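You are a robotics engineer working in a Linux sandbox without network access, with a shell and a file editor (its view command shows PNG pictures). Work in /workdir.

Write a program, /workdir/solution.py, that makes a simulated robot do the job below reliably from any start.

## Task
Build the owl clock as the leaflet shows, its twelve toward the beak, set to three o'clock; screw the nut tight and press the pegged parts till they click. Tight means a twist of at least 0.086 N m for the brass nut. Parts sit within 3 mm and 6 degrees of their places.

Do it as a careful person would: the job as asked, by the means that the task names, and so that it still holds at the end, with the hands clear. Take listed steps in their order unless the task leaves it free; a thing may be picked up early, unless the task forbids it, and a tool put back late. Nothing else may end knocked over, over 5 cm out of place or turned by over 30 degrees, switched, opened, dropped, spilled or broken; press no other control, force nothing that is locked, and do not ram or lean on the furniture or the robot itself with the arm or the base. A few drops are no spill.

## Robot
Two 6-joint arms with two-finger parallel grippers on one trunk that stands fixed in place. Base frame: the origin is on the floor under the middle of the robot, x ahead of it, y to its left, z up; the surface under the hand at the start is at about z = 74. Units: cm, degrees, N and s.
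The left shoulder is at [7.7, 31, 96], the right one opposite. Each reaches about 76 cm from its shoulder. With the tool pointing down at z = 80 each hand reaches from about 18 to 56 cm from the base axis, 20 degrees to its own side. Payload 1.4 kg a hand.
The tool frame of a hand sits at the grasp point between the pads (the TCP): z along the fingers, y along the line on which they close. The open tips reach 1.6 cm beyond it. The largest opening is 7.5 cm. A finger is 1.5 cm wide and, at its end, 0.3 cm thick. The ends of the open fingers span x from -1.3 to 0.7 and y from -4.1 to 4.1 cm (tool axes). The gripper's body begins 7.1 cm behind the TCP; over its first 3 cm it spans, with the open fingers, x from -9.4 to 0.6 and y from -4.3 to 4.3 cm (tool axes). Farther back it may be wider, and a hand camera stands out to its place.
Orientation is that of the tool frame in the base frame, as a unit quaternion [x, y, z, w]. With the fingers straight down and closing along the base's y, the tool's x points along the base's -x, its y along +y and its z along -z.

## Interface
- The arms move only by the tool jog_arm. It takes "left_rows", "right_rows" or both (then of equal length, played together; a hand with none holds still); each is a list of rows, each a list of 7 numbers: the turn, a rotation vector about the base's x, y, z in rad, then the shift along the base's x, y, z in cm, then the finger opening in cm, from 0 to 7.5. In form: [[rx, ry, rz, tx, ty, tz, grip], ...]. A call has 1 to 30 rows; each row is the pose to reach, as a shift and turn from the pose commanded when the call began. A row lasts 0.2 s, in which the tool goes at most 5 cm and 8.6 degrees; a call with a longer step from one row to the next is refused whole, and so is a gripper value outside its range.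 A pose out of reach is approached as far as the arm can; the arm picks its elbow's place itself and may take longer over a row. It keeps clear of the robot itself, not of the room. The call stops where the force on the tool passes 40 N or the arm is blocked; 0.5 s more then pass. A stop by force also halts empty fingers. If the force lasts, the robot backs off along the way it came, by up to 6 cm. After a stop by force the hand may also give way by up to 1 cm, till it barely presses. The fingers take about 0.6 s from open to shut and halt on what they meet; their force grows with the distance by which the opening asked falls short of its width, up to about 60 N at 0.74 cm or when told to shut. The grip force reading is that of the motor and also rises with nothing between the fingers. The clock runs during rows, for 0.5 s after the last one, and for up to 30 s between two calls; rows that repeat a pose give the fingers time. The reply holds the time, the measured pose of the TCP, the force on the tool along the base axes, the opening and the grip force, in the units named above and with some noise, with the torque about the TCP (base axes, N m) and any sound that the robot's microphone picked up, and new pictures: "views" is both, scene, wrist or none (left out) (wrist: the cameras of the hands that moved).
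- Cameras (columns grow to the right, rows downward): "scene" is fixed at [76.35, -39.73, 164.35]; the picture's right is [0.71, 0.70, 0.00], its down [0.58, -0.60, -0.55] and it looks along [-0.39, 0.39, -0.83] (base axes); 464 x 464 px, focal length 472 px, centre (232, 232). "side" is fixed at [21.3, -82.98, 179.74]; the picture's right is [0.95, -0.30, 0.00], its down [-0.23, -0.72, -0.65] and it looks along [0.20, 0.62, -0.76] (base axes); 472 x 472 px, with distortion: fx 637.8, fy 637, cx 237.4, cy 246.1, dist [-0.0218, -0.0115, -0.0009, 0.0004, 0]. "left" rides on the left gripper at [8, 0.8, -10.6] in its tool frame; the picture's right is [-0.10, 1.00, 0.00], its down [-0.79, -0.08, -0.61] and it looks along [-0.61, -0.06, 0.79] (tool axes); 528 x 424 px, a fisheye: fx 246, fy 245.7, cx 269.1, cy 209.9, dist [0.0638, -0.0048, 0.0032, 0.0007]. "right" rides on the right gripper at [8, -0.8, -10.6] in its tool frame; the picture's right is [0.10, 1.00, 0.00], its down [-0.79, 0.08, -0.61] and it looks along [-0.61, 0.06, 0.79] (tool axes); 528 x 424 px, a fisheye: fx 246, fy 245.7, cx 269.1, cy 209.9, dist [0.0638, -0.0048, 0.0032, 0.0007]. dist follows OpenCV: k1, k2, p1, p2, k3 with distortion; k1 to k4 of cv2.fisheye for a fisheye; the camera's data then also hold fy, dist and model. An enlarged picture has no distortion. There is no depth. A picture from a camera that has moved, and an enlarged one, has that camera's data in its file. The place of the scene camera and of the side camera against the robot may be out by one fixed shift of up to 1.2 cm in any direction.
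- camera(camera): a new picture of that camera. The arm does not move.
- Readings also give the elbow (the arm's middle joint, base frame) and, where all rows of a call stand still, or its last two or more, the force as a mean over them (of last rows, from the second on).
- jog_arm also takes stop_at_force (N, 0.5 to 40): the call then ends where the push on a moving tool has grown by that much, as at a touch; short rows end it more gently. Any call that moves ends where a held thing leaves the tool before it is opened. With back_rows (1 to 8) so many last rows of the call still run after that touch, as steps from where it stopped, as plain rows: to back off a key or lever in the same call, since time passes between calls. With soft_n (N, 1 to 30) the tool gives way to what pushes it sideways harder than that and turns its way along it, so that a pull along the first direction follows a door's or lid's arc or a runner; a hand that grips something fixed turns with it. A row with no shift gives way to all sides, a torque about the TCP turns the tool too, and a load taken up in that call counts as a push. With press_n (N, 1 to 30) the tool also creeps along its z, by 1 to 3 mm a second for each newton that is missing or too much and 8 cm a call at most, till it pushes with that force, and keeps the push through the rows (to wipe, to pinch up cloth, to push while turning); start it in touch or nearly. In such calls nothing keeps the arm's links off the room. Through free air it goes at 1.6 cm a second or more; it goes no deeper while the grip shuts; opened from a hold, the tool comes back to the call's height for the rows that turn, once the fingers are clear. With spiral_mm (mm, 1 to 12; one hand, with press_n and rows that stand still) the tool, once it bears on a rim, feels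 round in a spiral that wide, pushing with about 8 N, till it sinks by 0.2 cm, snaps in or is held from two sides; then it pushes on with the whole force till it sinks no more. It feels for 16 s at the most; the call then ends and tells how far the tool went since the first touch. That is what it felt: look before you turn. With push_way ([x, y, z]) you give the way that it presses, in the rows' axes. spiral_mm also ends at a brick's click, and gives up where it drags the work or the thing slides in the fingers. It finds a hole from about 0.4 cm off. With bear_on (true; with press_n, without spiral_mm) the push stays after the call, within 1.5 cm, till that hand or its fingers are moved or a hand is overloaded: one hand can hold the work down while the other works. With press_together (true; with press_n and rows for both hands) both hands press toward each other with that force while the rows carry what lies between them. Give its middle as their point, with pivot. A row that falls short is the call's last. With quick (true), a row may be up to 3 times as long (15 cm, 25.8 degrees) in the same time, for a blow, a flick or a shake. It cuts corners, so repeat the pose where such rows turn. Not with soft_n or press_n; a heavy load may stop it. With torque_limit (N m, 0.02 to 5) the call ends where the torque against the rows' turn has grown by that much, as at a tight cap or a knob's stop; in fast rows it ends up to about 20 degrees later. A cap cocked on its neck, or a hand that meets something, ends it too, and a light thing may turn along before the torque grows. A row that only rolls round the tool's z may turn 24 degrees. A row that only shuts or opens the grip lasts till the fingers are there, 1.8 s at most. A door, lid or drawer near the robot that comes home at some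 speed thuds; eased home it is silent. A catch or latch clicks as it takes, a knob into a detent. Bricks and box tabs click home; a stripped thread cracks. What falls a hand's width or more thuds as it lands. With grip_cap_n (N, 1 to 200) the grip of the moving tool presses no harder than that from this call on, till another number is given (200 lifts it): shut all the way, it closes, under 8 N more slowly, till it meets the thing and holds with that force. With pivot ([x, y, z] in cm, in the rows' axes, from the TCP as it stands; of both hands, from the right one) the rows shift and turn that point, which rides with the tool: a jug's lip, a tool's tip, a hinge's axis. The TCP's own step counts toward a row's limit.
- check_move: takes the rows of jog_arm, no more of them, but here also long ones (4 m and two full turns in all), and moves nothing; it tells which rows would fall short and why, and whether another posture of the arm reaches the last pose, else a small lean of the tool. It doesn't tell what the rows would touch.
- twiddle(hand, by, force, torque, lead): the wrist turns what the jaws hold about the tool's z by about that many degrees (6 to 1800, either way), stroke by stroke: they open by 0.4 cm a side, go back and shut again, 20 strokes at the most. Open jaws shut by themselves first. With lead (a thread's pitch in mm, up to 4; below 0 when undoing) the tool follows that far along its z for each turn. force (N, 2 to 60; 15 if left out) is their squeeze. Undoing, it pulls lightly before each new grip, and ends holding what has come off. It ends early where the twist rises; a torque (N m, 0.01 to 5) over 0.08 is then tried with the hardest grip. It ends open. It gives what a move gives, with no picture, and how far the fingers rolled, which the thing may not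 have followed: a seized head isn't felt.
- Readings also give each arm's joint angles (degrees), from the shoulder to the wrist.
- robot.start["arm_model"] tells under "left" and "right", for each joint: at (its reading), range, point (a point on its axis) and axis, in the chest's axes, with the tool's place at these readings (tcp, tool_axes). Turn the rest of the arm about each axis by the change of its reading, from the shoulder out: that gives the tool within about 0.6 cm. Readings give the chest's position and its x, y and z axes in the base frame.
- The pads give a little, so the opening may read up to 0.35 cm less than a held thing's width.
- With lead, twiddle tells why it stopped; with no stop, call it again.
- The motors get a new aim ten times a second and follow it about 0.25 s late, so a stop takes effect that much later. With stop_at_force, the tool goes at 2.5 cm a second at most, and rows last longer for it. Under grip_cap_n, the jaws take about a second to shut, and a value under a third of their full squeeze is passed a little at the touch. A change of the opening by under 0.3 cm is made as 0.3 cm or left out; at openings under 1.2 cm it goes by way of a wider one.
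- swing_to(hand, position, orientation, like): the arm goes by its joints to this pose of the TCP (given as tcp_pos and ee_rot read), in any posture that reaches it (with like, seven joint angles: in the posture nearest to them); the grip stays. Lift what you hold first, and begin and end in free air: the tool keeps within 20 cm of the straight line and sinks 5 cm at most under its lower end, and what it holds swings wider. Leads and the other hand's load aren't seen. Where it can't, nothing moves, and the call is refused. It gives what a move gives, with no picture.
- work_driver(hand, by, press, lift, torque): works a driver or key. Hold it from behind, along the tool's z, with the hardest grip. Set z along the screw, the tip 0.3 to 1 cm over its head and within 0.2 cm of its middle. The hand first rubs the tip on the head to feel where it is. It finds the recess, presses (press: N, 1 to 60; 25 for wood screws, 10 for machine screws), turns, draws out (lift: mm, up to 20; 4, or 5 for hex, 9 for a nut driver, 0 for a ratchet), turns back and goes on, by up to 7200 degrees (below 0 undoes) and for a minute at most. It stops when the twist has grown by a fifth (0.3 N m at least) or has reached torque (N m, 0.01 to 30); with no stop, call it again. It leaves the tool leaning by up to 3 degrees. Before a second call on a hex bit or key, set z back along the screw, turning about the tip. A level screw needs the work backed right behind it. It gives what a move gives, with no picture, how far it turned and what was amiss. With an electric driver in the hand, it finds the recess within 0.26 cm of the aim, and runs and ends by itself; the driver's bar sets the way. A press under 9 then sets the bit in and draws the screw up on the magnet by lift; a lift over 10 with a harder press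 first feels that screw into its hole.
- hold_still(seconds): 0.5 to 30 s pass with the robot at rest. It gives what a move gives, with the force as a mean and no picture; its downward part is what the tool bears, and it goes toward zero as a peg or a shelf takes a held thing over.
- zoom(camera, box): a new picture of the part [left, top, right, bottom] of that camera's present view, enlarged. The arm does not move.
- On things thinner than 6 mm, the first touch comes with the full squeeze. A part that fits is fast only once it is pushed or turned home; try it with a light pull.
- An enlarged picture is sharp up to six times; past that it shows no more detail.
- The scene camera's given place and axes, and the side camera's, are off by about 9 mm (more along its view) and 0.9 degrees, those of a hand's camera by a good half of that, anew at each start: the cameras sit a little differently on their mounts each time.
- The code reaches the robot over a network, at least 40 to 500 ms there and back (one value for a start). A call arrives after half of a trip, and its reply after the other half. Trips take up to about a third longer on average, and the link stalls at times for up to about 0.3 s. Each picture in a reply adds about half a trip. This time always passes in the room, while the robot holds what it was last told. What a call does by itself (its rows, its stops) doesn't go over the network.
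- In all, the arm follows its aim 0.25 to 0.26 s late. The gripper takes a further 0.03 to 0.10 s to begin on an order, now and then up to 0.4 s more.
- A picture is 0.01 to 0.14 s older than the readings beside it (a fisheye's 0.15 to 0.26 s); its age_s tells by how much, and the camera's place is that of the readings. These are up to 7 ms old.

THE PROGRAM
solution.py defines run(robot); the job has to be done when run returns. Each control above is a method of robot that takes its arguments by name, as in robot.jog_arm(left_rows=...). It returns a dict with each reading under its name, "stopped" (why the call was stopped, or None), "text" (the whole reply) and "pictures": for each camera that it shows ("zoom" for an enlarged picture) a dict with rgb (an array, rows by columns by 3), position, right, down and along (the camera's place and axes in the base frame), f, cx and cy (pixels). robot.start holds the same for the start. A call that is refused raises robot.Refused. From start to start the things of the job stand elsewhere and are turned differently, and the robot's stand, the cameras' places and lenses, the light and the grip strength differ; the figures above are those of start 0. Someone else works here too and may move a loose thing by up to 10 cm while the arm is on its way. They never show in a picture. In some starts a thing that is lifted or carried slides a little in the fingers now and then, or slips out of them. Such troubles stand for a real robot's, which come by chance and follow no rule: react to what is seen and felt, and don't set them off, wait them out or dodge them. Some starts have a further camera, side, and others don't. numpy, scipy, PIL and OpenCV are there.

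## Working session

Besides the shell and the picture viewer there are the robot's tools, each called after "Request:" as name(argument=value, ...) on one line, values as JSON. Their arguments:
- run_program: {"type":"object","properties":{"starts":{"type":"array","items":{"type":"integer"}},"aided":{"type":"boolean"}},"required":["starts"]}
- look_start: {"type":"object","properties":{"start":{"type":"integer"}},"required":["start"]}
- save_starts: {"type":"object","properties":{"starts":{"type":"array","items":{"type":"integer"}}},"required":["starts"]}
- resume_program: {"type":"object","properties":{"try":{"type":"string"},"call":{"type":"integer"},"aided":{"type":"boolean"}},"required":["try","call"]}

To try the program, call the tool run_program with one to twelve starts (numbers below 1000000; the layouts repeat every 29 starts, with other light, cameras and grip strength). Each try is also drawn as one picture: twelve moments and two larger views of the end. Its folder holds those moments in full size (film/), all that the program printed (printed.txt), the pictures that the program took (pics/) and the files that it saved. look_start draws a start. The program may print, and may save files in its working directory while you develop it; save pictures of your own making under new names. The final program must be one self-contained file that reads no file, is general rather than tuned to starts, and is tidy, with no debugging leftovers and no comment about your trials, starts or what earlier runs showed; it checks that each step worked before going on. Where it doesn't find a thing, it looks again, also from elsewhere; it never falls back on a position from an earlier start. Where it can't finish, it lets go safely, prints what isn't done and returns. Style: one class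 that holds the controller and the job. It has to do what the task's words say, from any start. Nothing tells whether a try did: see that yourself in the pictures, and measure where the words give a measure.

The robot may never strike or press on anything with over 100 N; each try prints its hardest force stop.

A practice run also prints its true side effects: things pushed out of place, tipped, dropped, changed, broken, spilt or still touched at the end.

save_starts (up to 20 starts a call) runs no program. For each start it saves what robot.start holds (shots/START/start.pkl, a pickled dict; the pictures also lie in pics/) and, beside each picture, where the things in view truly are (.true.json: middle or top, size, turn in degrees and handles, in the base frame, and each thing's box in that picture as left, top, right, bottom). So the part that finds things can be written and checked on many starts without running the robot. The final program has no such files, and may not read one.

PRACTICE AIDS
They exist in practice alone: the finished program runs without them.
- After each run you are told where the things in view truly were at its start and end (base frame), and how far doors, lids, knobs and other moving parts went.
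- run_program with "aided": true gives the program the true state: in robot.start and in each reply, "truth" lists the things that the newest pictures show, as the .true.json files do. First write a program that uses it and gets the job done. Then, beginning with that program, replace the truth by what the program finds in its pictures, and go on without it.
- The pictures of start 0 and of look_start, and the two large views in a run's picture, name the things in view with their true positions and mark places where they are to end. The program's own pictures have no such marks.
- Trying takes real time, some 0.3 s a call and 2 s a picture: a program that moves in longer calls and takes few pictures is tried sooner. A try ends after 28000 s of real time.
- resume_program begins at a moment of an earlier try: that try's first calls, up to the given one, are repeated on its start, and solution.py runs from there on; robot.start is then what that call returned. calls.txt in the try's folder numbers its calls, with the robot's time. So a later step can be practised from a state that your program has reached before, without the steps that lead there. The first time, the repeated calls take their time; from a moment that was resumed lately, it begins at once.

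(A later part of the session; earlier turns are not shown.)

```bash
cd /workdir && cat src/c_pictures.py src/c_task.py
```

```text
# ------------------------------------------------------------------ pictures

TINTS = dict(
    blue=lambda r, g, b: (b - r) / (r + b + 300) * 4,
    warm=lambda r, g, b: (r - b) / (r + b + 20) * 2,
    brass=lambda r, g, b: (g - b) / (g + b + 20) * 2,
    red=lambda r, g, b: (r - g) / (r + g + 20) * 2,
    navy=lambda r, g, b: -np.log(r + g + 40) * 1.5,
    dark=lambda r, g, b: -np.log(np.maximum(np.maximum(r, g), b) + 20),
    light=lambda r, g, b: np.log(np.maximum(np.maximum(r, g), b) + 20),
    any=lambda r, g, b: np.log(r + g + b + 60),
    white=lambda r, g, b: np.log(np.minimum(np.minimum(r, g), b) + 20) * 2)


def tone(tint, colours):
    """A measure that is higher on a solid of this tint than beside it; 'any' may also be lower."""
    return TINTS[tint](*np.moveaxis(colours, -1, 0))


def contrast(tint, within, beside):
    return np.abs(within - beside) if tint == 'any' else within - beside


def fisheye_radius(picture, angle):
    return angle * np.polyval([*picture['dist'][::-1], 1], angle ** 2)


def project(picture, points):
    """The pixels at which points, given in the camera's frame, show."""
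    focal = [picture['f'], picture.get('fy', picture['f'])]
    if picture.get('model') == 'fisheye':
        aside = np.linalg.norm(points[..., :2], axis=-1, keepdims=True) + 1e-9
        plane = points[..., :2] / aside * fisheye_radius(picture, np.arctan2(aside, points[..., 2:]))
    else:
        plane = points[..., :2] / np.maximum(points[..., 2:], 1e-3)
    return plane * focal + [picture['cx'], picture['cy']]


def rays(picture, pixels):
    """The directions in which pixels look, in the camera's frame."""
    plane = (pixels - np.array([picture['cx'], picture['cy']])) / [picture['f'], picture.get('fy', picture['f'])]
    aside = np.linalg.norm(plane, axis=-1, keepdims=True) + 1e-9
    if picture.get('model') == 'fisheye':
        angles = np.linspace(0, 1.7, 400)
        angle = np.interp(aside, fisheye_radius(picture, angles), angles)
    else:
        angle = np.arctan(aside)
    return np.concatenate([plane / aside * np.sin(angle), np.cos(angle)], -1)


def sample(image, pixels):
    pixels = (pixels - .5).astype('f4')
    return cv2.remap(image, pixels[..., 0], pixels[..., 1], cv2.INTER_LINEAR, borderMode=cv2.BORDER_REPLICATE)


def inside(picture, points, border=4):
    pixels = project(picture, points)
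    size = np.array(picture['rgb'].shape[1::-1])
    ahead = points[..., 2] > .3 * np.linalg.norm(points, axis=-1)
    return ahead & (pixels > border).all(-1) & (pixels < size - border).all(-1)


def hidden_by(body, eye, points, margin, also_behind=False):
    """Which lines of sight from the eye to the points pass through a solid grown by the margin."""
    length = np.linalg.norm(points - eye, axis=1)
    way = (points - eye) / length[:, None]
    near = np.linalg.norm(np.cross(way, body.middle - eye), axis=1) < body.radius + 2 * max(margin, 0)
    hidden = np.zeros(len(points), bool)
    if near.any():
        rate = way[near] @ body.planes[:, :3].T
        depth = (margin - body.planes[:, 3] - body.planes[:, :3] @ eye) / np.where(np.abs(rate) < 1e-9, 1e-9, rate)
        enter, leave = np.where(rate < 0, depth, 0).max(1), np.where(rate >= 0, depth, 1e9).min(1)
        hidden[near] = (enter < leave) & (also_behind | (enter < length[near] - 2.5 * max(margin, 0) - .02))
    return hidden


def subset(record, keep):
    return Record(**{name: values[keep] for name, values in vars(record).items()})


def visible_edges(picture, model, T, screens=()):
    """The edge points of a model at T that show past the screens (model, pose, margin).

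    All poses are given in the camera's frame.
    """
    eye = inverse(T)[:3, 3]
    parts = []
    for index, body in enumerate(model):
        if body.tint is None:
            continue
        lower, upper = (((eye - body.points) * normal).sum(1) > 0 for normal in (body.lower, body.upper))
        top = (body.upper[:, 2] > .999) & upper
        recess = body.lines in ('hole', 'waist')
        if body.lines == 'waist':
            shows = top & lower | (body.lower[:, 2] < -.999) & ~lower & ~upper
        else:
            shows = lower != upper if body.lines == 'outline' else top
        keep = np.flatnonzero(shows)
        for other in model:
            if other is not body and other.opaque and len(keep):
                merges = other.tint == body.tint and not recess
                margin = -.02 if recess or other.tint is None else .08
                keep = keep[~hidden_by(other, eye, body.points[keep], margin, merges)]
        outward = (body.lower + body.upper)[keep]
        outward[top[keep] | recess, 2] = 0
        parts.append((body.points[keep], body.along[keep], unit(outward) * (-1 if recess else 1),
                      np.full(len(keep), index)))
    edges = Record(**dict(zip(('points', 'along', 'outward', 'body'), map(np.concatenate, zip(*parts)))))
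    keep = inside(picture, apply(T, edges.points))
    for screen, place, margin in screens:
        back = inverse(place)
        points = apply(back @ T, edges.points)
        for body in screen:
            if body.opaque:
                keep &= ~hidden_by(body, back[:3, 3], points, margin)
    return subset(edges, keep)


def edge_normals(picture, edges, T):
    """The pixels of edge points, and the directions along and out of the edge in the picture."""
    pixels = project(picture, apply(T, edges.points))
    along = unit(project(picture, apply(T, edges.points + .01 * edges.along)) - pixels)
    outward = project(picture, apply(T, edges.points + .01 * edges.outward)) - pixels
    normal = along[:, ::-1] * [1, -1]
    return pixels, along, normal * np.where((outward * normal).sum(1) < 0, -1, 1)[:, None]


def find_edges(picture, model, edges, T, reach):
    """Seeks each edge point across its edge, up to reach pixels: its pixel, normal and clearness."""
    pixels, along, normal = edge_normals(picture, edges, T)
    pad = 8
    offsets = np.arange(-2 * reach - pad, 2 * reach + pad + 1) / 2
    lines = pixels[:, None] + offsets[None, :, None] * normal[:, None]
    colours = sum(sample(picture['smooth'], lines + k * along[:, None]) for k in (-1, 0, 1)) / 3
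    drop = np.zeros((len(pixels), len(offsets) - 2 * pad))
    for index in np.unique(edges.body):
        own, tint = edges.body == index, model[index].tint
        tones = tone(tint, colours[own])
        drop[own] = contrast(tint, tones[:, pad - 3:-pad - 3], tones[:, pad + 3:-pad + 3])
    best = (drop * np.exp(-.5 * (offsets[pad:-pad] / (.9 * reach)) ** 2)).argmax(1)
    row = np.arange(len(pixels))
    clearness = np.clip(drop[row, best] / .12 - 1, 0, 1)
    change = unit(colours[row, best + pad + 4] - colours[row, best + pad - 4])
    slope = np.maximum((np.gradient(colours, axis=1) * change[:, None]).sum(2), 0) ** 2
    shift = offsets[best + pad]
    for _ in range(3):
        weight = slope * np.exp(-.5 * ((offsets - shift[:, None]) / 1.3) ** 2)
        shift = (weight * offsets).sum(1) / (weight.sum(1) + 1e-9)
    return pixels + shift[:, None] * normal, normal, clearness


def fit_edges(picture, model, guess, spread, screens=(), start=None, reaches=(10, 6, 4, 3)):
    """Fits a model's pose to a picture; spread is the covariance of the step from the guess.

    Returns the pose, the step, what the picture alone tells of it (information and evidence),
    and the share of the edge points that lie on an edge.
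    """
    prior = np.linalg.inv(spread)
    step = np.zeros(6) if start is None else step_between(guess, start)
    for reach in reaches:
        T = nudge(guess, step)
        edges = visible_edges(picture, model, T, screens)
        if len(edges.body) < 8:
            return Record(pose=T, step=step, score=0., count=0, edges=edges, good=np.zeros(len(edges.body), bool))
        found, normal, clearness = find_edges(picture, model, edges, T, reach)
        misses = [((project(picture, apply(nudge(guess, step + change), edges.points)) - found) * normal).sum(1)
                  for change in np.vstack([np.zeros(6), 1e-4 * np.eye(6)])]
        miss, slope = misses[0], (np.array(misses[1:]) - misses[0]).T / 1e-4
        noise = np.hypot(.4, .012 * picture['f'] / np.linalg.norm(apply(T, edges.points), axis=1))
        change = np.zeros(6)
        for blur in np.geomspace(.7 * reach, max(.3, reach / 7), 6):
            scale = np.maximum(blur, 1.3 * noise)
            weight = clearness / (1 + ((miss + slope @ change) / scale) ** 2) ** 2
            weight = weight * min(1., 40 / max(weight.sum(), 1e-9)) / (noise * scale / 1.3)
            information = slope.T @ (slope * weight[:, None])
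            change = -np.linalg.solve(information + prior, slope.T @ (weight * miss) + prior @ step)
        step = step + change
    good = (np.abs(miss + slope @ change) < 2.4 * noise) & (clearness > .5)
    return Record(pose=nudge(guess, step), step=step, information=information, evidence=(information + prior) @ step,
                  score=good.mean(), count=good.sum(), edges=edges, good=good)


def search_plane(picture, model, guess, span, turns=(0.,), screens=()):
    """The pose, shifted by up to span in the guess's own plane and turned, whose edges stand out most."""
    size = picture['f'] / np.linalg.norm(guess[:3, 3])
    pitch = max(span / 14, 1 / size)
    gap = max(1.3, pitch * size)
    blurred = cv2.GaussianBlur(picture['smooth'], (0, 0), gap / 2)
    tones = {tint: tone(tint, blurred) for tint in {body.tint for body in model} - {None}}
    line = np.arange(-span, span + pitch / 2, pitch)
    shifts = np.array([(x, y, 0) for x in line for y in line])
    best = -1., guess
    for turn in turns:
        T = guess @ flat(yaw=turn)
        edges = visible_edges(picture, model, T, screens)
        edges = subset(edges, slice(None, None, 1 + len(edges.body) // 120))
        if len(edges.body) < 8:
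            continue
        normal = gap * edge_normals(picture, edges, T)[2]
        pixels = project(picture, apply(T, edges.points) + (shifts @ guess[:3, :3].T)[:, None])
        merit = np.zeros(len(shifts))
        for index in np.unique(edges.body):
            own, tint = edges.body == index, model[index].tint
            drop = contrast(tint, *(sample(tones[tint], pixels[:, own] + side * normal[own]) for side in (-1, 1)))
            merit += np.clip(drop / .3, -.7, 1).sum(1) / len(own)
        if merit.max() > best[0]:
            best = merit.max(), guess @ flat(*shifts[merit.argmax()], turn)
    return best


# ------------------------------------------------------------------ grasps and places

def grasp_table(kind):
    """Ways to hold a part: the point between the pads, the fingers' heading, the width, the
    heights between which the pads bear, and a cost."""
    def ways(x, y, headings, width, low, high, cost=0.):
        return [Record(x=x, y=y, heading=h * DEG, width=width, low=low, high=high, cost=cost) for h in headings]

    any_way = range(0, 360, 15)
    if kind == 'wing':
        return ways(0, 0, (90, 270), 3.53, .17, .9)
    if kind == 'foot':
        return ways(0, -.35, (0, 180), 2.88, .17, .85) + ways(0, -1.05, (90, 270), 3.66, .17, .85, 1)
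    if kind == 'beak':
        return (ways(0, -.53, (0, 180), 2.81, .2, 1.2, .3) + ways(-.22, .24, (64.3, 244.3), 2.49, .2, 1.2)
                + ways(.22, .24, (115.7, 295.7), 2.49, .2, 1.2))
    if kind == 'movement':
        return ways(0, 0, (90, 270), 5.1, .8, 1.6) + ways(0, 0, any_way, .99, 1.75, 2.7, 3)
    if kind == 'face':
        return [way for h in any_way for side in (-90, 90)
                for way in ways(5.8 * np.cos(h * DEG), 5.8 * np.sin(h * DEG), [h + side], .6, .58, 1.3)]
    if kind in ('hour', 'minute'):
        return [way for h in any_way for across in [abs(np.cos(h * DEG))]
                for way in (ways(0, 0, [h], 1.57, .17, .75, across) if across < .6 else ways(0, 0, [h], 1.57, .36, .75, 3))]
    width, high = dict(eye=(5.2, .9), pupil=(2.39, .95), nut=(2.4, .75), cap=(1.29, .75))[kind]
    return ways(0, 0, any_way, width, .17, high)


def tool_on_part(way, lean):
    """The tool's pose in the part's frame, with the pads' bearing patch centred on the grasp point."""
    profile = np.array([[.796, 0, -1.222], [.779, 0, 1.47], [-.292, 0, 1.508], [-1.378, 0, .272]])
    ahead, _, up = apply(upright(0, 0, 0, lean=lean), profile).T
    tip = up.argmin()
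    level = up[tip] + .6 * (way.high - way.low)
    middle = (np.interp(level, up[tip::-1], ahead[tip::-1]) + np.interp(level, up[tip:], ahead[tip:])) / 2
    return flat(way.x, way.y, way.low, way.heading) @ upright(-middle, 0, -up[tip], lean=lean)


LEANS = np.array([0, 8, 16, 24, 32, 39, 45]) * DEG
GRASPS = {kind: [Record(**vars(way), lean=lean, tool=tool_on_part(way, lean))
                 for way in grasp_table(kind) for lean in LEANS] for kind in MODELS if kind != 'board'}


def step(kind, x, y, z, top, yaw=0.):
    """A part's place on the board, and the height of the peg or shaft over which it has to pass."""
    return Record(kind=kind, place=flat(x, y, z, yaw), top=top, part=None, firm=-.05 if kind == 'face' else .3,
                  slack=dict(movement=.2, face=.25, nut=.2).get(kind, .11))


def leaflet_steps():
    return [step('wing', 8.8, .7, 1.2, 2.1), step('wing', -8.8, .7, 1.2, 2.1),
            step('foot', 3.4, -8.1, 1.2, 2.1), step('foot', -3.4, -8.1, 1.2, 2.1),
            step('beak', 0, 8.3, 1.2, 2.1),
            step('eye', 3.6, 11.5, 1.2, 2.9), step('eye', -3.6, 11.5, 1.2, 2.9),
            step('pupil', 3.6, 11.5, 2.1, 2.9), step('pupil', -3.6, 11.5, 2.1, 2.9),
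            step('movement', 0, 0, 1.2, 1.83), step('face', 0, 0, 2.8, 6.4), step('nut', 0, 0, 3.2, 6.4),
            step('hour', 0, 0, 4.1, 6.4, -90 * DEG), step('minute', 0, 0, 4.95, 6.4), step('cap', 0, 0, 5.75, 6.4)]
```

```bash
cd /workdir && cat src/d_controller.py
```

```text
# ------------------------------------------------------------------ the controller and the job

# An arm's errors: of its base, joint zeros, sag, backlash, the tool's seat, and a rest that wanders.
BASE, ZERO, SAG, BACKLASH, SEAT, WANDER = (slice(6 * k, 6 * k + 6) for k in range(6))
ARM_SPREAD = np.r_[.7, .7, .9, np.array([.8, 1.2, .8, 1, 1, 1, 2, 2, 1.5, .01, .05, .08, .3, .3, .01,
                                         .15, .1, .06, .1, .12, .06]) * DEG,
                   .3, .3, .3, np.array([.5, .5, 4, .05, .05, .06, .1, .08, .08]) * DEG]
ARM_USUAL = np.r_[np.zeros(15), np.array([.4, .3, 0, -.2, -.1, 0, -.03, -.13, -.02]) * DEG, np.zeros(12)]
FRICTION = np.array([.5, 1.3, 1.1, .8, .75, .75]) * DEG
STIFFNESS = np.array([80, 80, 80, 10, 10, 10])
WAYS, RUN_UP, EASE = np.array([1, 1, 1, -1, 1, 1]), 3 * DEG, FRICTION * [.4, .6, .6, .6, .4, .6]
MAP_CELL, MAP_CORNER, MAP_SHAPE = .2, np.array([0, -75]), (475, 825)
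FINGER_POINTS = np.unique((np.vstack([body.points for body in gripper_model(0)[2:]]) / .35).round(), axis=0,
                          return_index=True)[1]
FINGER_POINTS = np.vstack([body.points for body in gripper_model(0)[2:]])[FINGER_POINTS]
FINGER_POINTS = FINGER_POINTS[FINGER_POINTS[:, 2] > -5]
REGRASP_COST = 3.
HOVER = .5
HELD_SPREAD = np.array([.04, .03, .04, .6 * DEG, 1.5 * DEG, 1.5 * DEG])


def map_cells(points):
    cells = np.round((points[..., :2] - MAP_CORNER) / MAP_CELL).astype(int)
    return np.clip(cells, 0, np.array(MAP_SHAPE) - 1)


class OwlClockBuilder:
    """Finds the parts, carries each to its place on the board and makes it fast."""

    def __init__(self, robot):
        self.robot = robot
        self.reply = robot.start
        self.state = np.tile(ARM_USUAL, 2)
        self.spread = np.diag(np.tile(ARM_SPREAD, 2) ** 2)
        self.arms = [self.describe_arm(index, hand) for index, hand in enumerate(HANDS)]
        self.things = []
        self.board = None
        self.parked = None
        self.sounds = []
        self.known_table = np.zeros((0, 2))

    # -------------------------------------------------------------- where the arms are

    def describe_arm(self, index, hand):
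        start = self.robot.start
        model = start['arm_model'][hand]
        chest = np.subtract(start[hand + '_tcp_pos'], model['tcp'])
        shoulder = chest + [*model['point'][0][:2], model['point'][1][2]]
        q = self.joint_angles(hand, model['at'])
        limits = np.sort([self.joint_angles(hand, ends) for ends in np.transpose(model['range'])], axis=0)
        tool = forward(shoulder, q)
        mount = inverse(tool) @ self.camera_reading(start['pictures'][hand])
        return Record(hand=hand, shoulder=shoulder, limits=limits,
                      errors=np.arange(36) + 36 * index, q=q, aim=tool, anchored=False, pull=np.zeros(6),
                      friction=np.array([FRICTION, -FRICTION]), given_mount=mount, mount=mount,
                      gap=start[hand + '_finger_gap'], grip=start[hand + '_finger_gap'], holds=None)

    @staticmethod
    def joint_angles(hand, readings):
        """The six joint angles, those of the mirrored right arm counted like the left arm's."""
        q = np.array(readings)[[0, 1, 3, 4, 5, 6]] * DEG
        return q if hand == 'left' else q * [-1, 1, 1, 1, -1, -1] + [0, 0, 0, 0, np.pi, 0]

    @staticmethod
    def camera_reading(picture):
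        axes = np.array([picture['right'], picture['down'], picture['along']]).T
        return pose(picture['position'], Rotation.from_matrix(axes).as_matrix())

    @staticmethod
    def bending(errors, q, pull):
        """By how much the joints truly differ from their readings, while the motors pull the ways given."""
        pitch = np.cumsum(q[..., 1:4], -1) - [0, ELBOW_BEND, 0]
        load = np.zeros(q.shape)
        load[..., 3:0:-1] = np.cumsum((np.sin(pitch) * [7.5, 5, 1.4])[..., ::-1], -1)
        load[..., 4] = .6 * np.cos(q[..., 4]) * np.cos(pitch[..., 2])
        return errors[ZERO] + errors[SAG] * load + errors[BACKLASH] * pull + errors[WANDER]

    def tool(self, arm, state=None, q=None):
        """Where the fingers truly are, or would be at the readings q."""
        errors = (self.state if state is None else state)[arm.errors]
        q = arm.q if q is None else q
        chain = forward((0, 0, 0), q + self.bending(errors, q, arm.pull))
        return nudge(nudge(pose(arm.shoulder), errors[BASE]) @ chain, errors[SEAT])

    def camera(self, arm, state=None):
        return self.tool(arm, state) @ arm.mount

    def solve(self, arm, T, pull=0.):
        """The readings at which the fingers truly are at T (one pose or many), and the reach to spare."""
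        errors = self.state[arm.errors]
        base, seat = nudge(pose(arm.shoulder), errors[BASE]), nudge(np.eye(4), errors[SEAT])
        bent, spare = backward(np.zeros(3), inverse(base) @ T @ inverse(seat))
        return bent - self.bending(errors, bent, pull), spare

    def joints_for(self, arm, T, pull=0.):
        return self.solve(arm, T, pull)[0]

    def room(self, arm, T):
        """How freely the arm reaches T (one pose or many): 1 or more is ample, below 0 is not at all."""
        q, spare = self.solve(arm, T)
        to_limits = np.minimum(q - arm.limits[0], arm.limits[1] - q).min(-1)
        return np.minimum((spare - .3) / 3, (to_limits - 3 * DEG) / (12 * DEG))

    def note_joints(self, arm, q):
        keep = np.exp(-np.abs(q - arm.q).sum() / (40 * DEG))
        wander = arm.errors[WANDER]
        self.state[wander] *= keep
        self.spread[wander] *= keep
        self.spread[:, wander] *= keep
        self.spread[wander, wander] += (1 - keep ** 2) * ARM_SPREAD[WANDER] ** 2
        arm.q = q
        arm.pull = np.tanh((backward(arm.shoulder, arm.aim)[0] - q) / (.15 * DEG))

    def note(self, reply):
        """Takes in the readings of a reply; the TCP's place sharpens the rounded joint angles."""
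        self.reply = reply
        self.sounds += [line for line in reply['text'].splitlines() if line.startswith('heard')]
        for arm in self.arms:
            q = self.joint_angles(arm.hand, reply[arm.hand + '_joint angles'])
            places = np.array([forward(arm.shoulder, q + change)[:3, 3]
                               for change in np.vstack([np.zeros(6), 1e-4 * np.eye(6)])])
            slope = (places[1:] - places[0]).T / 1e-4
            miss = reply[arm.hand + '_tcp_pos'] - places[0]
            self.note_joints(arm, q + slope.T @ np.linalg.solve(slope @ slope.T + 100 * np.eye(3), miss))
            arm.gap = reply[arm.hand + '_finger_gap']
        return reply

    # -------------------------------------------------------------- moving

    def play(self, arm, aims, **options):
        """Commands the poses one a row, with rows put in where a step is too long."""
        rows = []
        for before, aim in zip([arm.aim] + aims, aims):
            step = step_between(before, aim)
            count = int(max(np.linalg.norm(step[:3]) / 4.8, np.linalg.norm(step[3:]) / (8.3 * DEG))) + 1
            rows += [nudge(before, step * k / count) for k in range(1, count + 1)]
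        for first in range(0, len(rows), 30):
            batch = rows[first:first + 30]
            numbers = [[*turn_of(aim @ inverse(arm.aim)), *(aim - arm.aim)[:3, 3], arm.grip] for aim in batch]
            reply = self.robot.jog_arm(**{arm.hand + '_rows': np.array(numbers).tolist()}, **options)
            arm.aim = batch[-1]
            self.note(reply)
            if reply['stopped'] or 'out of reach' in reply['text']:
                self.lose_aim(arm)
                break
        return reply

    def lose_aim(self, arm):
        """After a call that chose its own end, the commanded pose is known only roughly."""
        arm.aim, arm.anchored = forward(arm.shoulder, arm.q), False

    def anchor(self, arm):
        """In free air, makes the commanded pose known again by commanding the present one."""
        if arm.anchored:
            return
        here = forward(arm.shoulder, arm.q)
        try:
            reply = self.robot.swing_to(hand=arm.hand, position=here[:3, 3].tolist(),
                                        orientation=Rotation.from_matrix(here[:3, :3]).as_quat().tolist(),
                                        like=list(self.reply[arm.hand + '_joint angles']))
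        except self.robot.Refused:
            return
        arm.aim, arm.anchored = here, not reply['stopped']
        self.note(reply)

    def glide(self, arm, path, speed=3.5, crawl=.3, hold=0, **options):
        """Follows a path of joint angles smoothly, each motor leading by its joint's friction."""
        path = np.array([arm.q, *np.clip(path, arm.limits[0] + 2.5 * DEG, arm.limits[1] - 2.5 * DEG)])
        places = np.array([forward(arm.shoulder, q)[:3, 3] for q in path])
        lengths = np.maximum(np.linalg.norm(np.diff(places, axis=0), axis=1),
                             np.linalg.norm(np.diff(path, axis=0), axis=1) / (2.5 * DEG))
        marks = np.r_[0, np.cumsum(lengths + 1e-6)]
        left, pace, ticks = 0., crawl, []
        while left < marks[-1]:
            ticks.append(marks[-1] - left)
            left += min(pace, speed, 1.2 + np.sqrt(1.2 * (marks[-1] - left)))
            pace *= 1.6
        lead = backward(arm.shoulder, arm.aim)[0] - arm.q
        rest, aims = arm.q, []
        for tick in ticks[::-1]:
            q = np.array([np.interp(tick, marks, column) for column in path.T])
            moving = np.abs(q - rest) > .08 * DEG
            lead = np.where(moving, np.where(q > rest, *arm.friction), lead + rest - q)
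            rest = np.where(moving, q, rest)
            aims.append(forward(arm.shoulder, q + lead))
            lead = lead + q - rest
        return self.play(arm, aims + aims[-1:] * hold, **options)

    def line(self, arm, start, end):
        """Joint angles along the straight line between two true poses."""
        step = step_between(start, end)
        count = int(max(np.linalg.norm(step[:3]) / 2, np.linalg.norm(step[3:]) / (8 * DEG))) + 1
        return [self.joints_for(arm, nudge(start, step * k / count)) for k in range(1, count + 1)]

    def set_grip(self, arm, opening, **options):
        arm.grip = float(np.clip(opening, 0, 7.5))
        return self.play(arm, [arm.aim], **options)

    # -------------------------------------------------------------- where the things are

    def add_thing(self, kind, place):
        thing = Record(kind=kind, model=MODELS[kind], slots=len(self.state) + np.arange(3),
                       on=None, z=TABLE, in_hand=None, done=False)
        self.state = np.r_[self.state, np.zeros(3)]
        self.spread = np.pad(self.spread, (0, 3))
        self.things.append(thing)
        self.put(thing, place)
        return thing

    def put(self, thing, place, on=None, spread=1.):
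        """Takes the thing to lie level at this place, known to spread cm, on the table or on a thing."""
        local = place if on is None else inverse(self.place(on)) @ place
        thing.on, thing.z = on, local[2, 3]
        self.state[thing.slots] = local[0, 3], local[1, 3], yaw_of(local)
        self.spread[thing.slots] = self.spread[:, thing.slots] = 0
        self.loosen(thing, spread)

    def loosen(self, thing, spread):
        turn = 1e-3 if thing.kind in ROUND else spread / (8 if thing.kind == 'board' else 3)
        self.spread[thing.slots, thing.slots] += np.array([spread, spread, turn]) ** 2

    def place(self, thing, state=None):
        for arm in self.arms:
            if arm.holds is thing:
                return self.tool(arm, state=state) @ thing.in_hand
        x, y, yaw = (self.state if state is None else state)[thing.slots]
        local = flat(x, y, thing.z, yaw)
        return local if thing.on is None else self.place(thing.on, state) @ local

    def snap(self, arm, points=None):
        """A picture by the hand's camera, enlarged on the world points if some are given."""
        if points is None:
            picture = self.robot.camera(camera=arm.hand)['pictures'][arm.hand]
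        else:
            lens = self.robot.start['pictures'][arm.hand]
            size = np.array(lens['rgb'].shape[1::-1])
            pixels = np.clip(project(lens, apply(inverse(self.camera(arm)), points)), 0, size)
            half = np.clip(np.ptp(pixels, axis=0).max() / 2, 64, 150)
            middle = np.clip((pixels.max(0) + pixels.min(0)) / 2, half + 1, size - half - 1)
            corners = [int(v) for v in np.r_[middle - half, middle + half]]
            picture = self.robot.zoom(camera=arm.hand, box=corners)['pictures']['zoom']
        self.note_joints(arm, backward(arm.shoulder, self.camera_reading(picture) @ inverse(arm.given_mount))[0])
        return dict(picture, smooth=cv2.GaussianBlur(picture['rgb'].astype('f4'), (0, 0), .7))

    def bounds(self, thing, margin):
        """World points round a thing, that far outside it."""
        corners = np.vstack([body.corners for body in thing.model])
        return apply(self.place(thing), (corners[:, None] + margin * np.c_[circle(1, 8), np.zeros(8)]).reshape(-1, 3))

    def screens(self, arm, seen):
        """What may hide a thing from the arm's camera, with poses in the camera's frame."""
        back, hand = inverse(self.camera(arm)), inverse(arm.mount)
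        near = [thing for thing in self.things if thing is not seen and thing is not self.board
                and np.linalg.norm((self.place(thing) - self.place(seen))[:2, 3]) < 25]
        return ([(gripper_model(arm.gap), hand, .1), (GRIPPER_BODY, hand, .3)]
                + [(thing.model, back @ self.place(thing), .4 if thing.kind == 'face' and not seen.on else .12) for thing in near])

    def measure(self, arm, picture, thing, span=0., turns=(0.,), least=.5):
        """Fits a lying thing in a picture and, if the fit is good, updates the filter with it."""
        guess = inverse(self.camera(arm)) @ self.place(thing)
        slots, below = arm.errors, thing
        while below:
            slots, below = np.r_[slots, below.slots], below.on
        slope = np.zeros((6, len(self.state)))
        for slot in slots:
            state = self.state.copy()
            state[slot] += 1e-4
            slope[:, slot] = step_between(guess, inverse(self.camera(arm, state)) @ self.place(thing, state)) / 1e-4
        large = thing.kind == 'board'
        depth = np.r_[inverse(guess)[:3, 3], 0, 0, 0] * (.001 if large else .006)
        floor = np.outer(depth, depth) + np.diag(np.r_[[.012] * 3, [(.06 if large else .6) * DEG] * 3] ** 2)
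        screens = self.screens(arm, thing)
        start, loose = None, slope @ self.spread @ slope.T + floor
        if span:
            start = search_plane(picture, thing.model, guess, span, turns, screens)[1]
        loose += np.diag([.3 + span, .3 + span, .02, .001, .001, 1e-3 if thing.kind in ROUND else .1 + max(turns)]) ** 2
        rough = np.sqrt(loose[2, 2]) > .3
        fit = fit_edges(picture, thing.model, guess, loose, screens, start,
                        (24, 16, 10, 6, 4, 3) if rough and large else (10, 6, 4, 3) if large or span else (16, 10, 6, 4, 3))
        if fit.score < least or fit.count < 14:
            return None
        for _ in range(2):
            expected = slope @ self.spread @ slope.T + floor
            weights = np.linalg.inv(expected)
            narrowed = np.linalg.inv(fit.information + weights)
            step = narrowed @ fit.evidence
            fit.surprise = step @ weights @ step + (step - fit.step) @ fit.information @ (step - fit.step)
            if fit.surprise < 30:
                break
            self.loosen(thing, .3 + span)
        else:
            return None
        gain = self.spread @ slope.T @ weights
        self.state += gain @ step
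        self.spread -= gain @ (expected - narrowed) @ gain.T
        self.spread = (self.spread + self.spread.T) / 2
        return fit

    def measure_held(self, arm, picture, spread):
        """Fits the held part in a picture; spread gives its freedom along and about the tool's axes."""
        thing = arm.holds
        to_part = np.kron(np.eye(2), thing.in_hand[:3, :3].T)
        freedom = to_part @ np.diag(np.square(spread)) @ to_part.T
        if thing.kind in ROUND:
            freedom[5] = freedom[:, 5] = 0
        fit = fit_edges(picture, thing.model, inverse(arm.mount) @ thing.in_hand, freedom + 1e-8 * np.eye(6),
                        self.screens(arm, thing), reaches=(16, 10, 6, 4, 3))
        if fit.score < .5 or fit.count < 14:
            return None
        thing.in_hand = arm.mount @ fit.pose
        return fit

    def calibrate_camera(self, arm):
        """Finds how the camera sits on the hand from pictures of the fingers."""
        given = inverse(arm.given_mount)
        spread = np.diag([.5, .5, .5, .007, .007, .007]) ** 2
        information, evidence, start = np.linalg.inv(spread), np.zeros(6), None
        for opening in (7.5, 4.5, 2):
            self.set_grip(arm, opening)
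            model = gripper_model(arm.gap)
            picture = self.snap(arm, None if start is None else apply(self.tool(arm), stack(circle(arm.gap / 2 + 2), 0)))
            fit = fit_edges(picture, model, given, spread, [(GRIPPER_BODY, given, .5)], start,
                            (25, 16, 10, 6, 4, 3) if start is None else (10, 6, 4, 3))
            if fit.score > .5:
                information, evidence = information + fit.information, evidence + fit.evidence
                start = nudge(given, np.linalg.solve(information, evidence))
                arm.mount = inverse(start)
        self.set_grip(arm, 7.5)
```

```bash
cd /workdir && cat src/e_planning.py
```

```text
    # -------------------------------------------------------------- keeping clear

    def lying(self, without=None):
        return [thing for thing in self.things
                if thing is not without and all(thing is not arm.holds for arm in self.arms)]

    def relief(self, without=None, margin=.25):
        """A map of the heights of the lying things, each grown by the margin."""
        heights = np.full(MAP_SHAPE, TABLE, 'f4')
        solids = [(apply(self.place(thing), body.corners), body.opaque)
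                  for thing in self.lying(without) for body in thing.model]
        for corners, filled in sorted(solids, key=lambda item: item[0][:, 2].max()):
            outline = cv2.convexHull(map_cells(corners).astype('i4')[:, ::-1].copy())
            cv2.drawContours(heights, [outline], 0, float(corners[:, 2].max()), cv2.FILLED if filled else 1)
        size = 2 * int(round(margin / MAP_CELL)) + 1
        return cv2.dilate(heights, cv2.getStructuringElement(cv2.MORPH_ELLIPSE, (size, size)))

    @staticmethod
    def clearance(heights, tools, points):
        """How far points, riding with one tool pose or many, stay above a map of heights."""
        world = points @ np.swapaxes(tools[..., :3, :3], -1, -2) + tools[..., None, :3, 3]
        cells = map_cells(world)
        return (world[..., 2] - heights[cells[..., 0], cells[..., 1]]).min(-1)

    @staticmethod
    def hand_points(arm, *gaps):
        """Points on the fingers at these openings and on the camera, in the tool's frame."""
        camera = arm.mount[:3, 3] + stack(box(0, 0, 1.1), -1.1, 1.1)
        return np.vstack([FINGER_POINTS * [1, side, 1] + [0, side * gap / 2, 0]
                          for gap in gaps for side in (-1, 1)] + [camera])

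    def load_points(self, arm):
        """Points on the hand and on what it holds, in the tool's frame."""
        points = self.hand_points(arm, arm.gap, arm.grip)
        if arm.holds is None:
            return points
        return np.vstack([points] + [apply(arm.holds.in_hand, body.points[::4]) for body in arm.holds.model])

    def park(self, arm):
        self.travel(arm, upright(27, arm.shoulder[1] * 1.5, 94, np.sign(arm.shoulder[1]) * 35 * DEG), 88)

    def use(self, arm):
        """Gives this arm the table: the other one goes aside."""
        for other in self.arms:
            if other is not arm and other is not self.parked:
                self.park(other)
                self.parked = other

    def travel(self, arm, goal, height=0., **options):
        """Rises over what lies on the way, swings across by the joints and comes down to the goal."""
        self.anchor(arm)
        start = self.tool(arm)
        q0, q1 = arm.q, self.joints_for(arm, goal)
        shares = np.linspace(0, 1, int(np.abs(q1 - q0).max() / (2 * DEG)) + 2)
        swing = np.array([forward(arm.shoulder, q0 + share * (q1 - q0)) for share in shares])
        swing[:, :3, 3] += np.outer(1 - shares, (start - swing[0])[:3, 3]) + np.outer(shares, (goal - swing[-1])[:3, 3])
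        above = self.clearance(self.relief(margin=1.5), swing, self.load_points(arm))
        height = max(height, (swing[:, 2, 3] - above).max() + 1.3)
        swing[:, 2, 3] = np.interp(shares, (0, 1), (max(height, start[2, 3]), max(height, goal[2, 3])))
        first, last = (raised(T, max(0, height - T[2, 3])) for T in (start, goal))
        path = [*self.line(arm, start, first), *self.joints_for(arm, swing[1:-1]), *self.line(arm, last, last)]
        return self.glide(arm, path + self.line(arm, last, goal), **options)

    def shift(self, arm, goal, **options):
        """Goes straight to the goal."""
        return self.glide(arm, self.line(arm, self.tool(arm), goal), **options)

    def creep(self, arm, shift, pace=.5, hold=1, **options):
        """Shifts the commanded pose, so that joints that are under way keep their lag."""
        count = int(np.linalg.norm(shift) / pace) + 1
        aims = [pose(np.multiply(shift, k / count)) @ arm.aim for k in range(1, count + 1)]
        return self.play(arm, aims + aims[-1:] * hold, **options)

    # -------------------------------------------------------------- fine moves

    def play_joints(self, arm, aims, **options):
        return self.play(arm, [forward(arm.shoulder, q) for q in aims], **options)

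    def approach(self, arm, goal, learning=.5):
        """Backs off upward and comes to the goal with every joint arriving from its usual side."""
        side = (WAYS < 0).astype(int), np.arange(6)
        q = self.joints_for(arm, goal, WAYS)
        end = q + arm.friction[side]
        away = end - WAYS * (RUN_UP + 2 * FRICTION)
        rising = np.where([0, 1, 1, 0, 0, 0], away, backward(arm.shoulder, arm.aim)[0])
        self.play_joints(arm, [rising, away, away, *np.linspace(end - WAYS * RUN_UP, end, 6), end, end - WAYS * EASE])
        log('    approach', (q - arm.q) / DEG, (goal - self.tool(arm))[:3, 3])
        arm.friction[side] += learning * np.clip(q - arm.q, -.8 * DEG, .8 * DEG)

    def slopes(self, arm, q=None):
        """How the tool shifts and turns in the world as each joint turns."""
        q = arm.q if q is None else q
        here = self.tool(arm, q=q)
        moved = [self.tool(arm, q=q + change) for change in 1e-4 * np.eye(6)]
        return np.array([np.r_[(T - here)[:3, 3], turn_of(T @ inverse(here))] for T in moved]).T / 1e-4

    def miss(self, arm, goal):
        """The world shift and turn by which the held part falls short of a goal."""
        here = self.place(arm.holds)
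        return np.r_[(goal - here)[:3, 3], turn_of(goal @ inverse(here))]

    def landing_miss(self, arm, goal):
        """The miss that will be left when the shoulder alone has brought the part down to the goal."""
        miss, arc = self.miss(arm, goal), self.slopes(arm)[:, 1]
        return miss - arc * miss[2] / arc[2]

    def dip(self, arm, depth):
        """Lowers the tool by the shoulder alone, while friction holds the other joints."""
        rest = backward(arm.shoulder, arm.aim)[0]
        end = rest.copy()
        end[1] = arm.q[1] + arm.friction[0, 1] - depth / self.slopes(arm)[2, 1]
        return self.play_joints(arm, [*np.linspace(rest, end, 7)[1:], end])

    def strain(self, arm, force, q=None):
        """By how much each motor has to be set off from its joint to press straight down with a force."""
        return -force * self.slopes(arm, q)[2] / 100 / STIFFNESS

    def push(self, arm, force):
        lead = np.where(WAYS > 0, *arm.friction) * [.4, 1, 1, 1, .4, .4]
        start, end = backward(arm.shoulder, arm.aim)[0], arm.q + lead + self.strain(arm, force)
        return self.play_joints(arm, [*np.linspace(start, end, 5)[1:], end])

    def relax(self, arm):
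        """Takes the push off."""
        return self.play_joints(arm, np.linspace(backward(arm.shoulder, arm.aim)[0], arm.q, 5)[1:])

    # -------------------------------------------------------------- planning

    @staticmethod
    def openings(grasp):
        """The openings with which the fingers may come down round a part, the widest first."""
        return [min(7.5, grasp.width + spare) for spare in (2., 1.1)]

    def grasp_costs(self, arm, grasps, places, maps, spare):
        """For a part lying at each of the places, what each grasp costs; inf where it can't be done."""
        tools = places[..., None, :, :] @ np.array([grasp.tool for grasp in grasps])
        room = np.minimum(self.room(arm, tools), self.room(arm, raised(tools, 3)) + .1)
        costs = np.where(room > 0, 4 * (1 - np.minimum(room, 1)) ** 2, np.inf)
        for index, grasp in enumerate(grasps):
            points = self.hand_points(arm, grasp.width, min(7.5, grasp.width + spare))
            for heights, penalty in zip(maps, (np.inf, 1.5)):
                open_ = np.isfinite(costs[..., index])
                if open_.any():
                    blocked = self.clearance(heights, tools[..., index, :, :][open_], points) < .05
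                    costs[..., index][open_] += np.where(blocked, penalty, 0)
        return costs

    def goal_of(self, job):
        """Where a step's part belongs. The parts on the shaft are centred on the movement."""
        goal = self.place(self.board) @ job.place
        if job.top > 6:
            goal[:2, 3] = self.place(self.named('movement')[0])[:2, 3]
        return goal

    def named(self, kind):
        return [thing for thing in self.things if thing.kind == kind]

    def placing_costs(self, arm, job, part):
        """What each grasp costs at a step's place, and the turn that a round part should have there."""
        grasps = GRASPS[job.kind]
        maps = [self.relief(part, margin) for margin in (.2, .5)]
        costs = self.grasp_costs(arm, grasps, self.goal_of(job)[None], maps, .9)[0]
        costs += [grasp.cost + ((grasp.lean / DEG - 5) / 10) ** 2 for grasp in grasps]
        if job.kind == 'nut':
            costs += [np.inf if grasp.lean else 0 for grasp in grasps]
        turns = np.zeros(len(grasps))
        if job.kind in ROUND:
            best = costs.reshape(-1, len(LEANS)).argmin(0) * len(LEANS) + np.arange(len(LEANS))
            best = np.resize(best, len(grasps))
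            turns = np.array([grasps[b].heading - grasp.heading for b, grasp in zip(best, grasps)])
            costs = costs[best]
        return costs, turns

    def free_spots(self, part):
        """Poses on the free table, between the things, where the part could be laid down."""
        outlines = [apply(self.place(thing), body.corners)[:, :2] for thing in self.things for body in thing.model]
        self.known_table = cv2.convexHull(np.vstack(outlines + [self.known_table]).astype('f4'))[:, 0]
        yaws = [0] if part.kind in ROUND else np.arange(0, 360, 20) * DEG
        spots = np.array([flat(x, y, TABLE, yaw) for x in np.arange(24, 56, 2.) for y in np.arange(-34, 56, 2.)
                          if cv2.pointPolygonTest(self.known_table, (x, y), True) > 3 for yaw in yaws])
        points = np.vstack([body.points[::3] for body in part.model] + [np.zeros((1, 3))]) * [1, 1, 0]
        return spots[self.clearance(self.relief(part, 1.6), spots, points) > -.01]

    def plan(self, job, part):
        """The cheapest next move for a part: to its place, or to a spot where it can be taken anew."""
        grasps, here = GRASPS[job.kind], self.place(part)
        maps = [self.relief(part, margin) for margin in (.3, .9)]
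        plans, picks, ends = [], [], []
        for arm in self.arms:
            picking = self.grasp_costs(arm, grasps, here[None], maps, 1.1)[0]
            placing, turns = self.placing_costs(arm, job, part)
            best = (picking + placing).argmin()
            plans.append(Record(cost=picking[best] + placing[best], arm=arm, grasp=grasps[best], turn=turns[best], spot=None))
            picking += [grasp.cost / 3 + (grasp.lean / DEG / 35) ** 2 for grasp in grasps]
            picks += [(picking[k], arm, grasps[k]) for k in picking.argsort()[:5] if np.isfinite(picking[k])]
            ends += [(placing[k], arm, grasps[k]) for k in placing.argsort()[:24] if np.isfinite(placing[k])]
        least = min((end[0] for end in ends), default=np.inf) + REGRASP_COST
        if picks and min(plan.cost for plan in plans) > least:
            spots = self.free_spots(part)
            onward = np.min([cost + self.grasp_costs(arm, [grasp], spots, maps, 1.1)[:, 0]
                             for cost, arm, grasp in ends], axis=0)
            onward += np.linalg.norm(spots[:, :2, 3] - here[:2, 3], axis=1) / 60
            order = onward.argsort()[:400]
            for cost, arm, grasp in picks:
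                yaws = np.arange(0, 360, 30) * DEG if job.kind in ROUND else np.zeros(1)
                turned = spots[order, None] @ spin(2, yaws)
                total = cost + onward[order, None] + self.grasp_costs(arm, [grasp], turned, maps, 1.1)[..., 0]
                best = np.unravel_index(total.argmin(), total.shape)
                plans.append(Record(cost=total[best] + REGRASP_COST, arm=arm, grasp=grasp, turn=0., spot=turned[best]))
        return min(plans, key=lambda plan: plan.cost)
```

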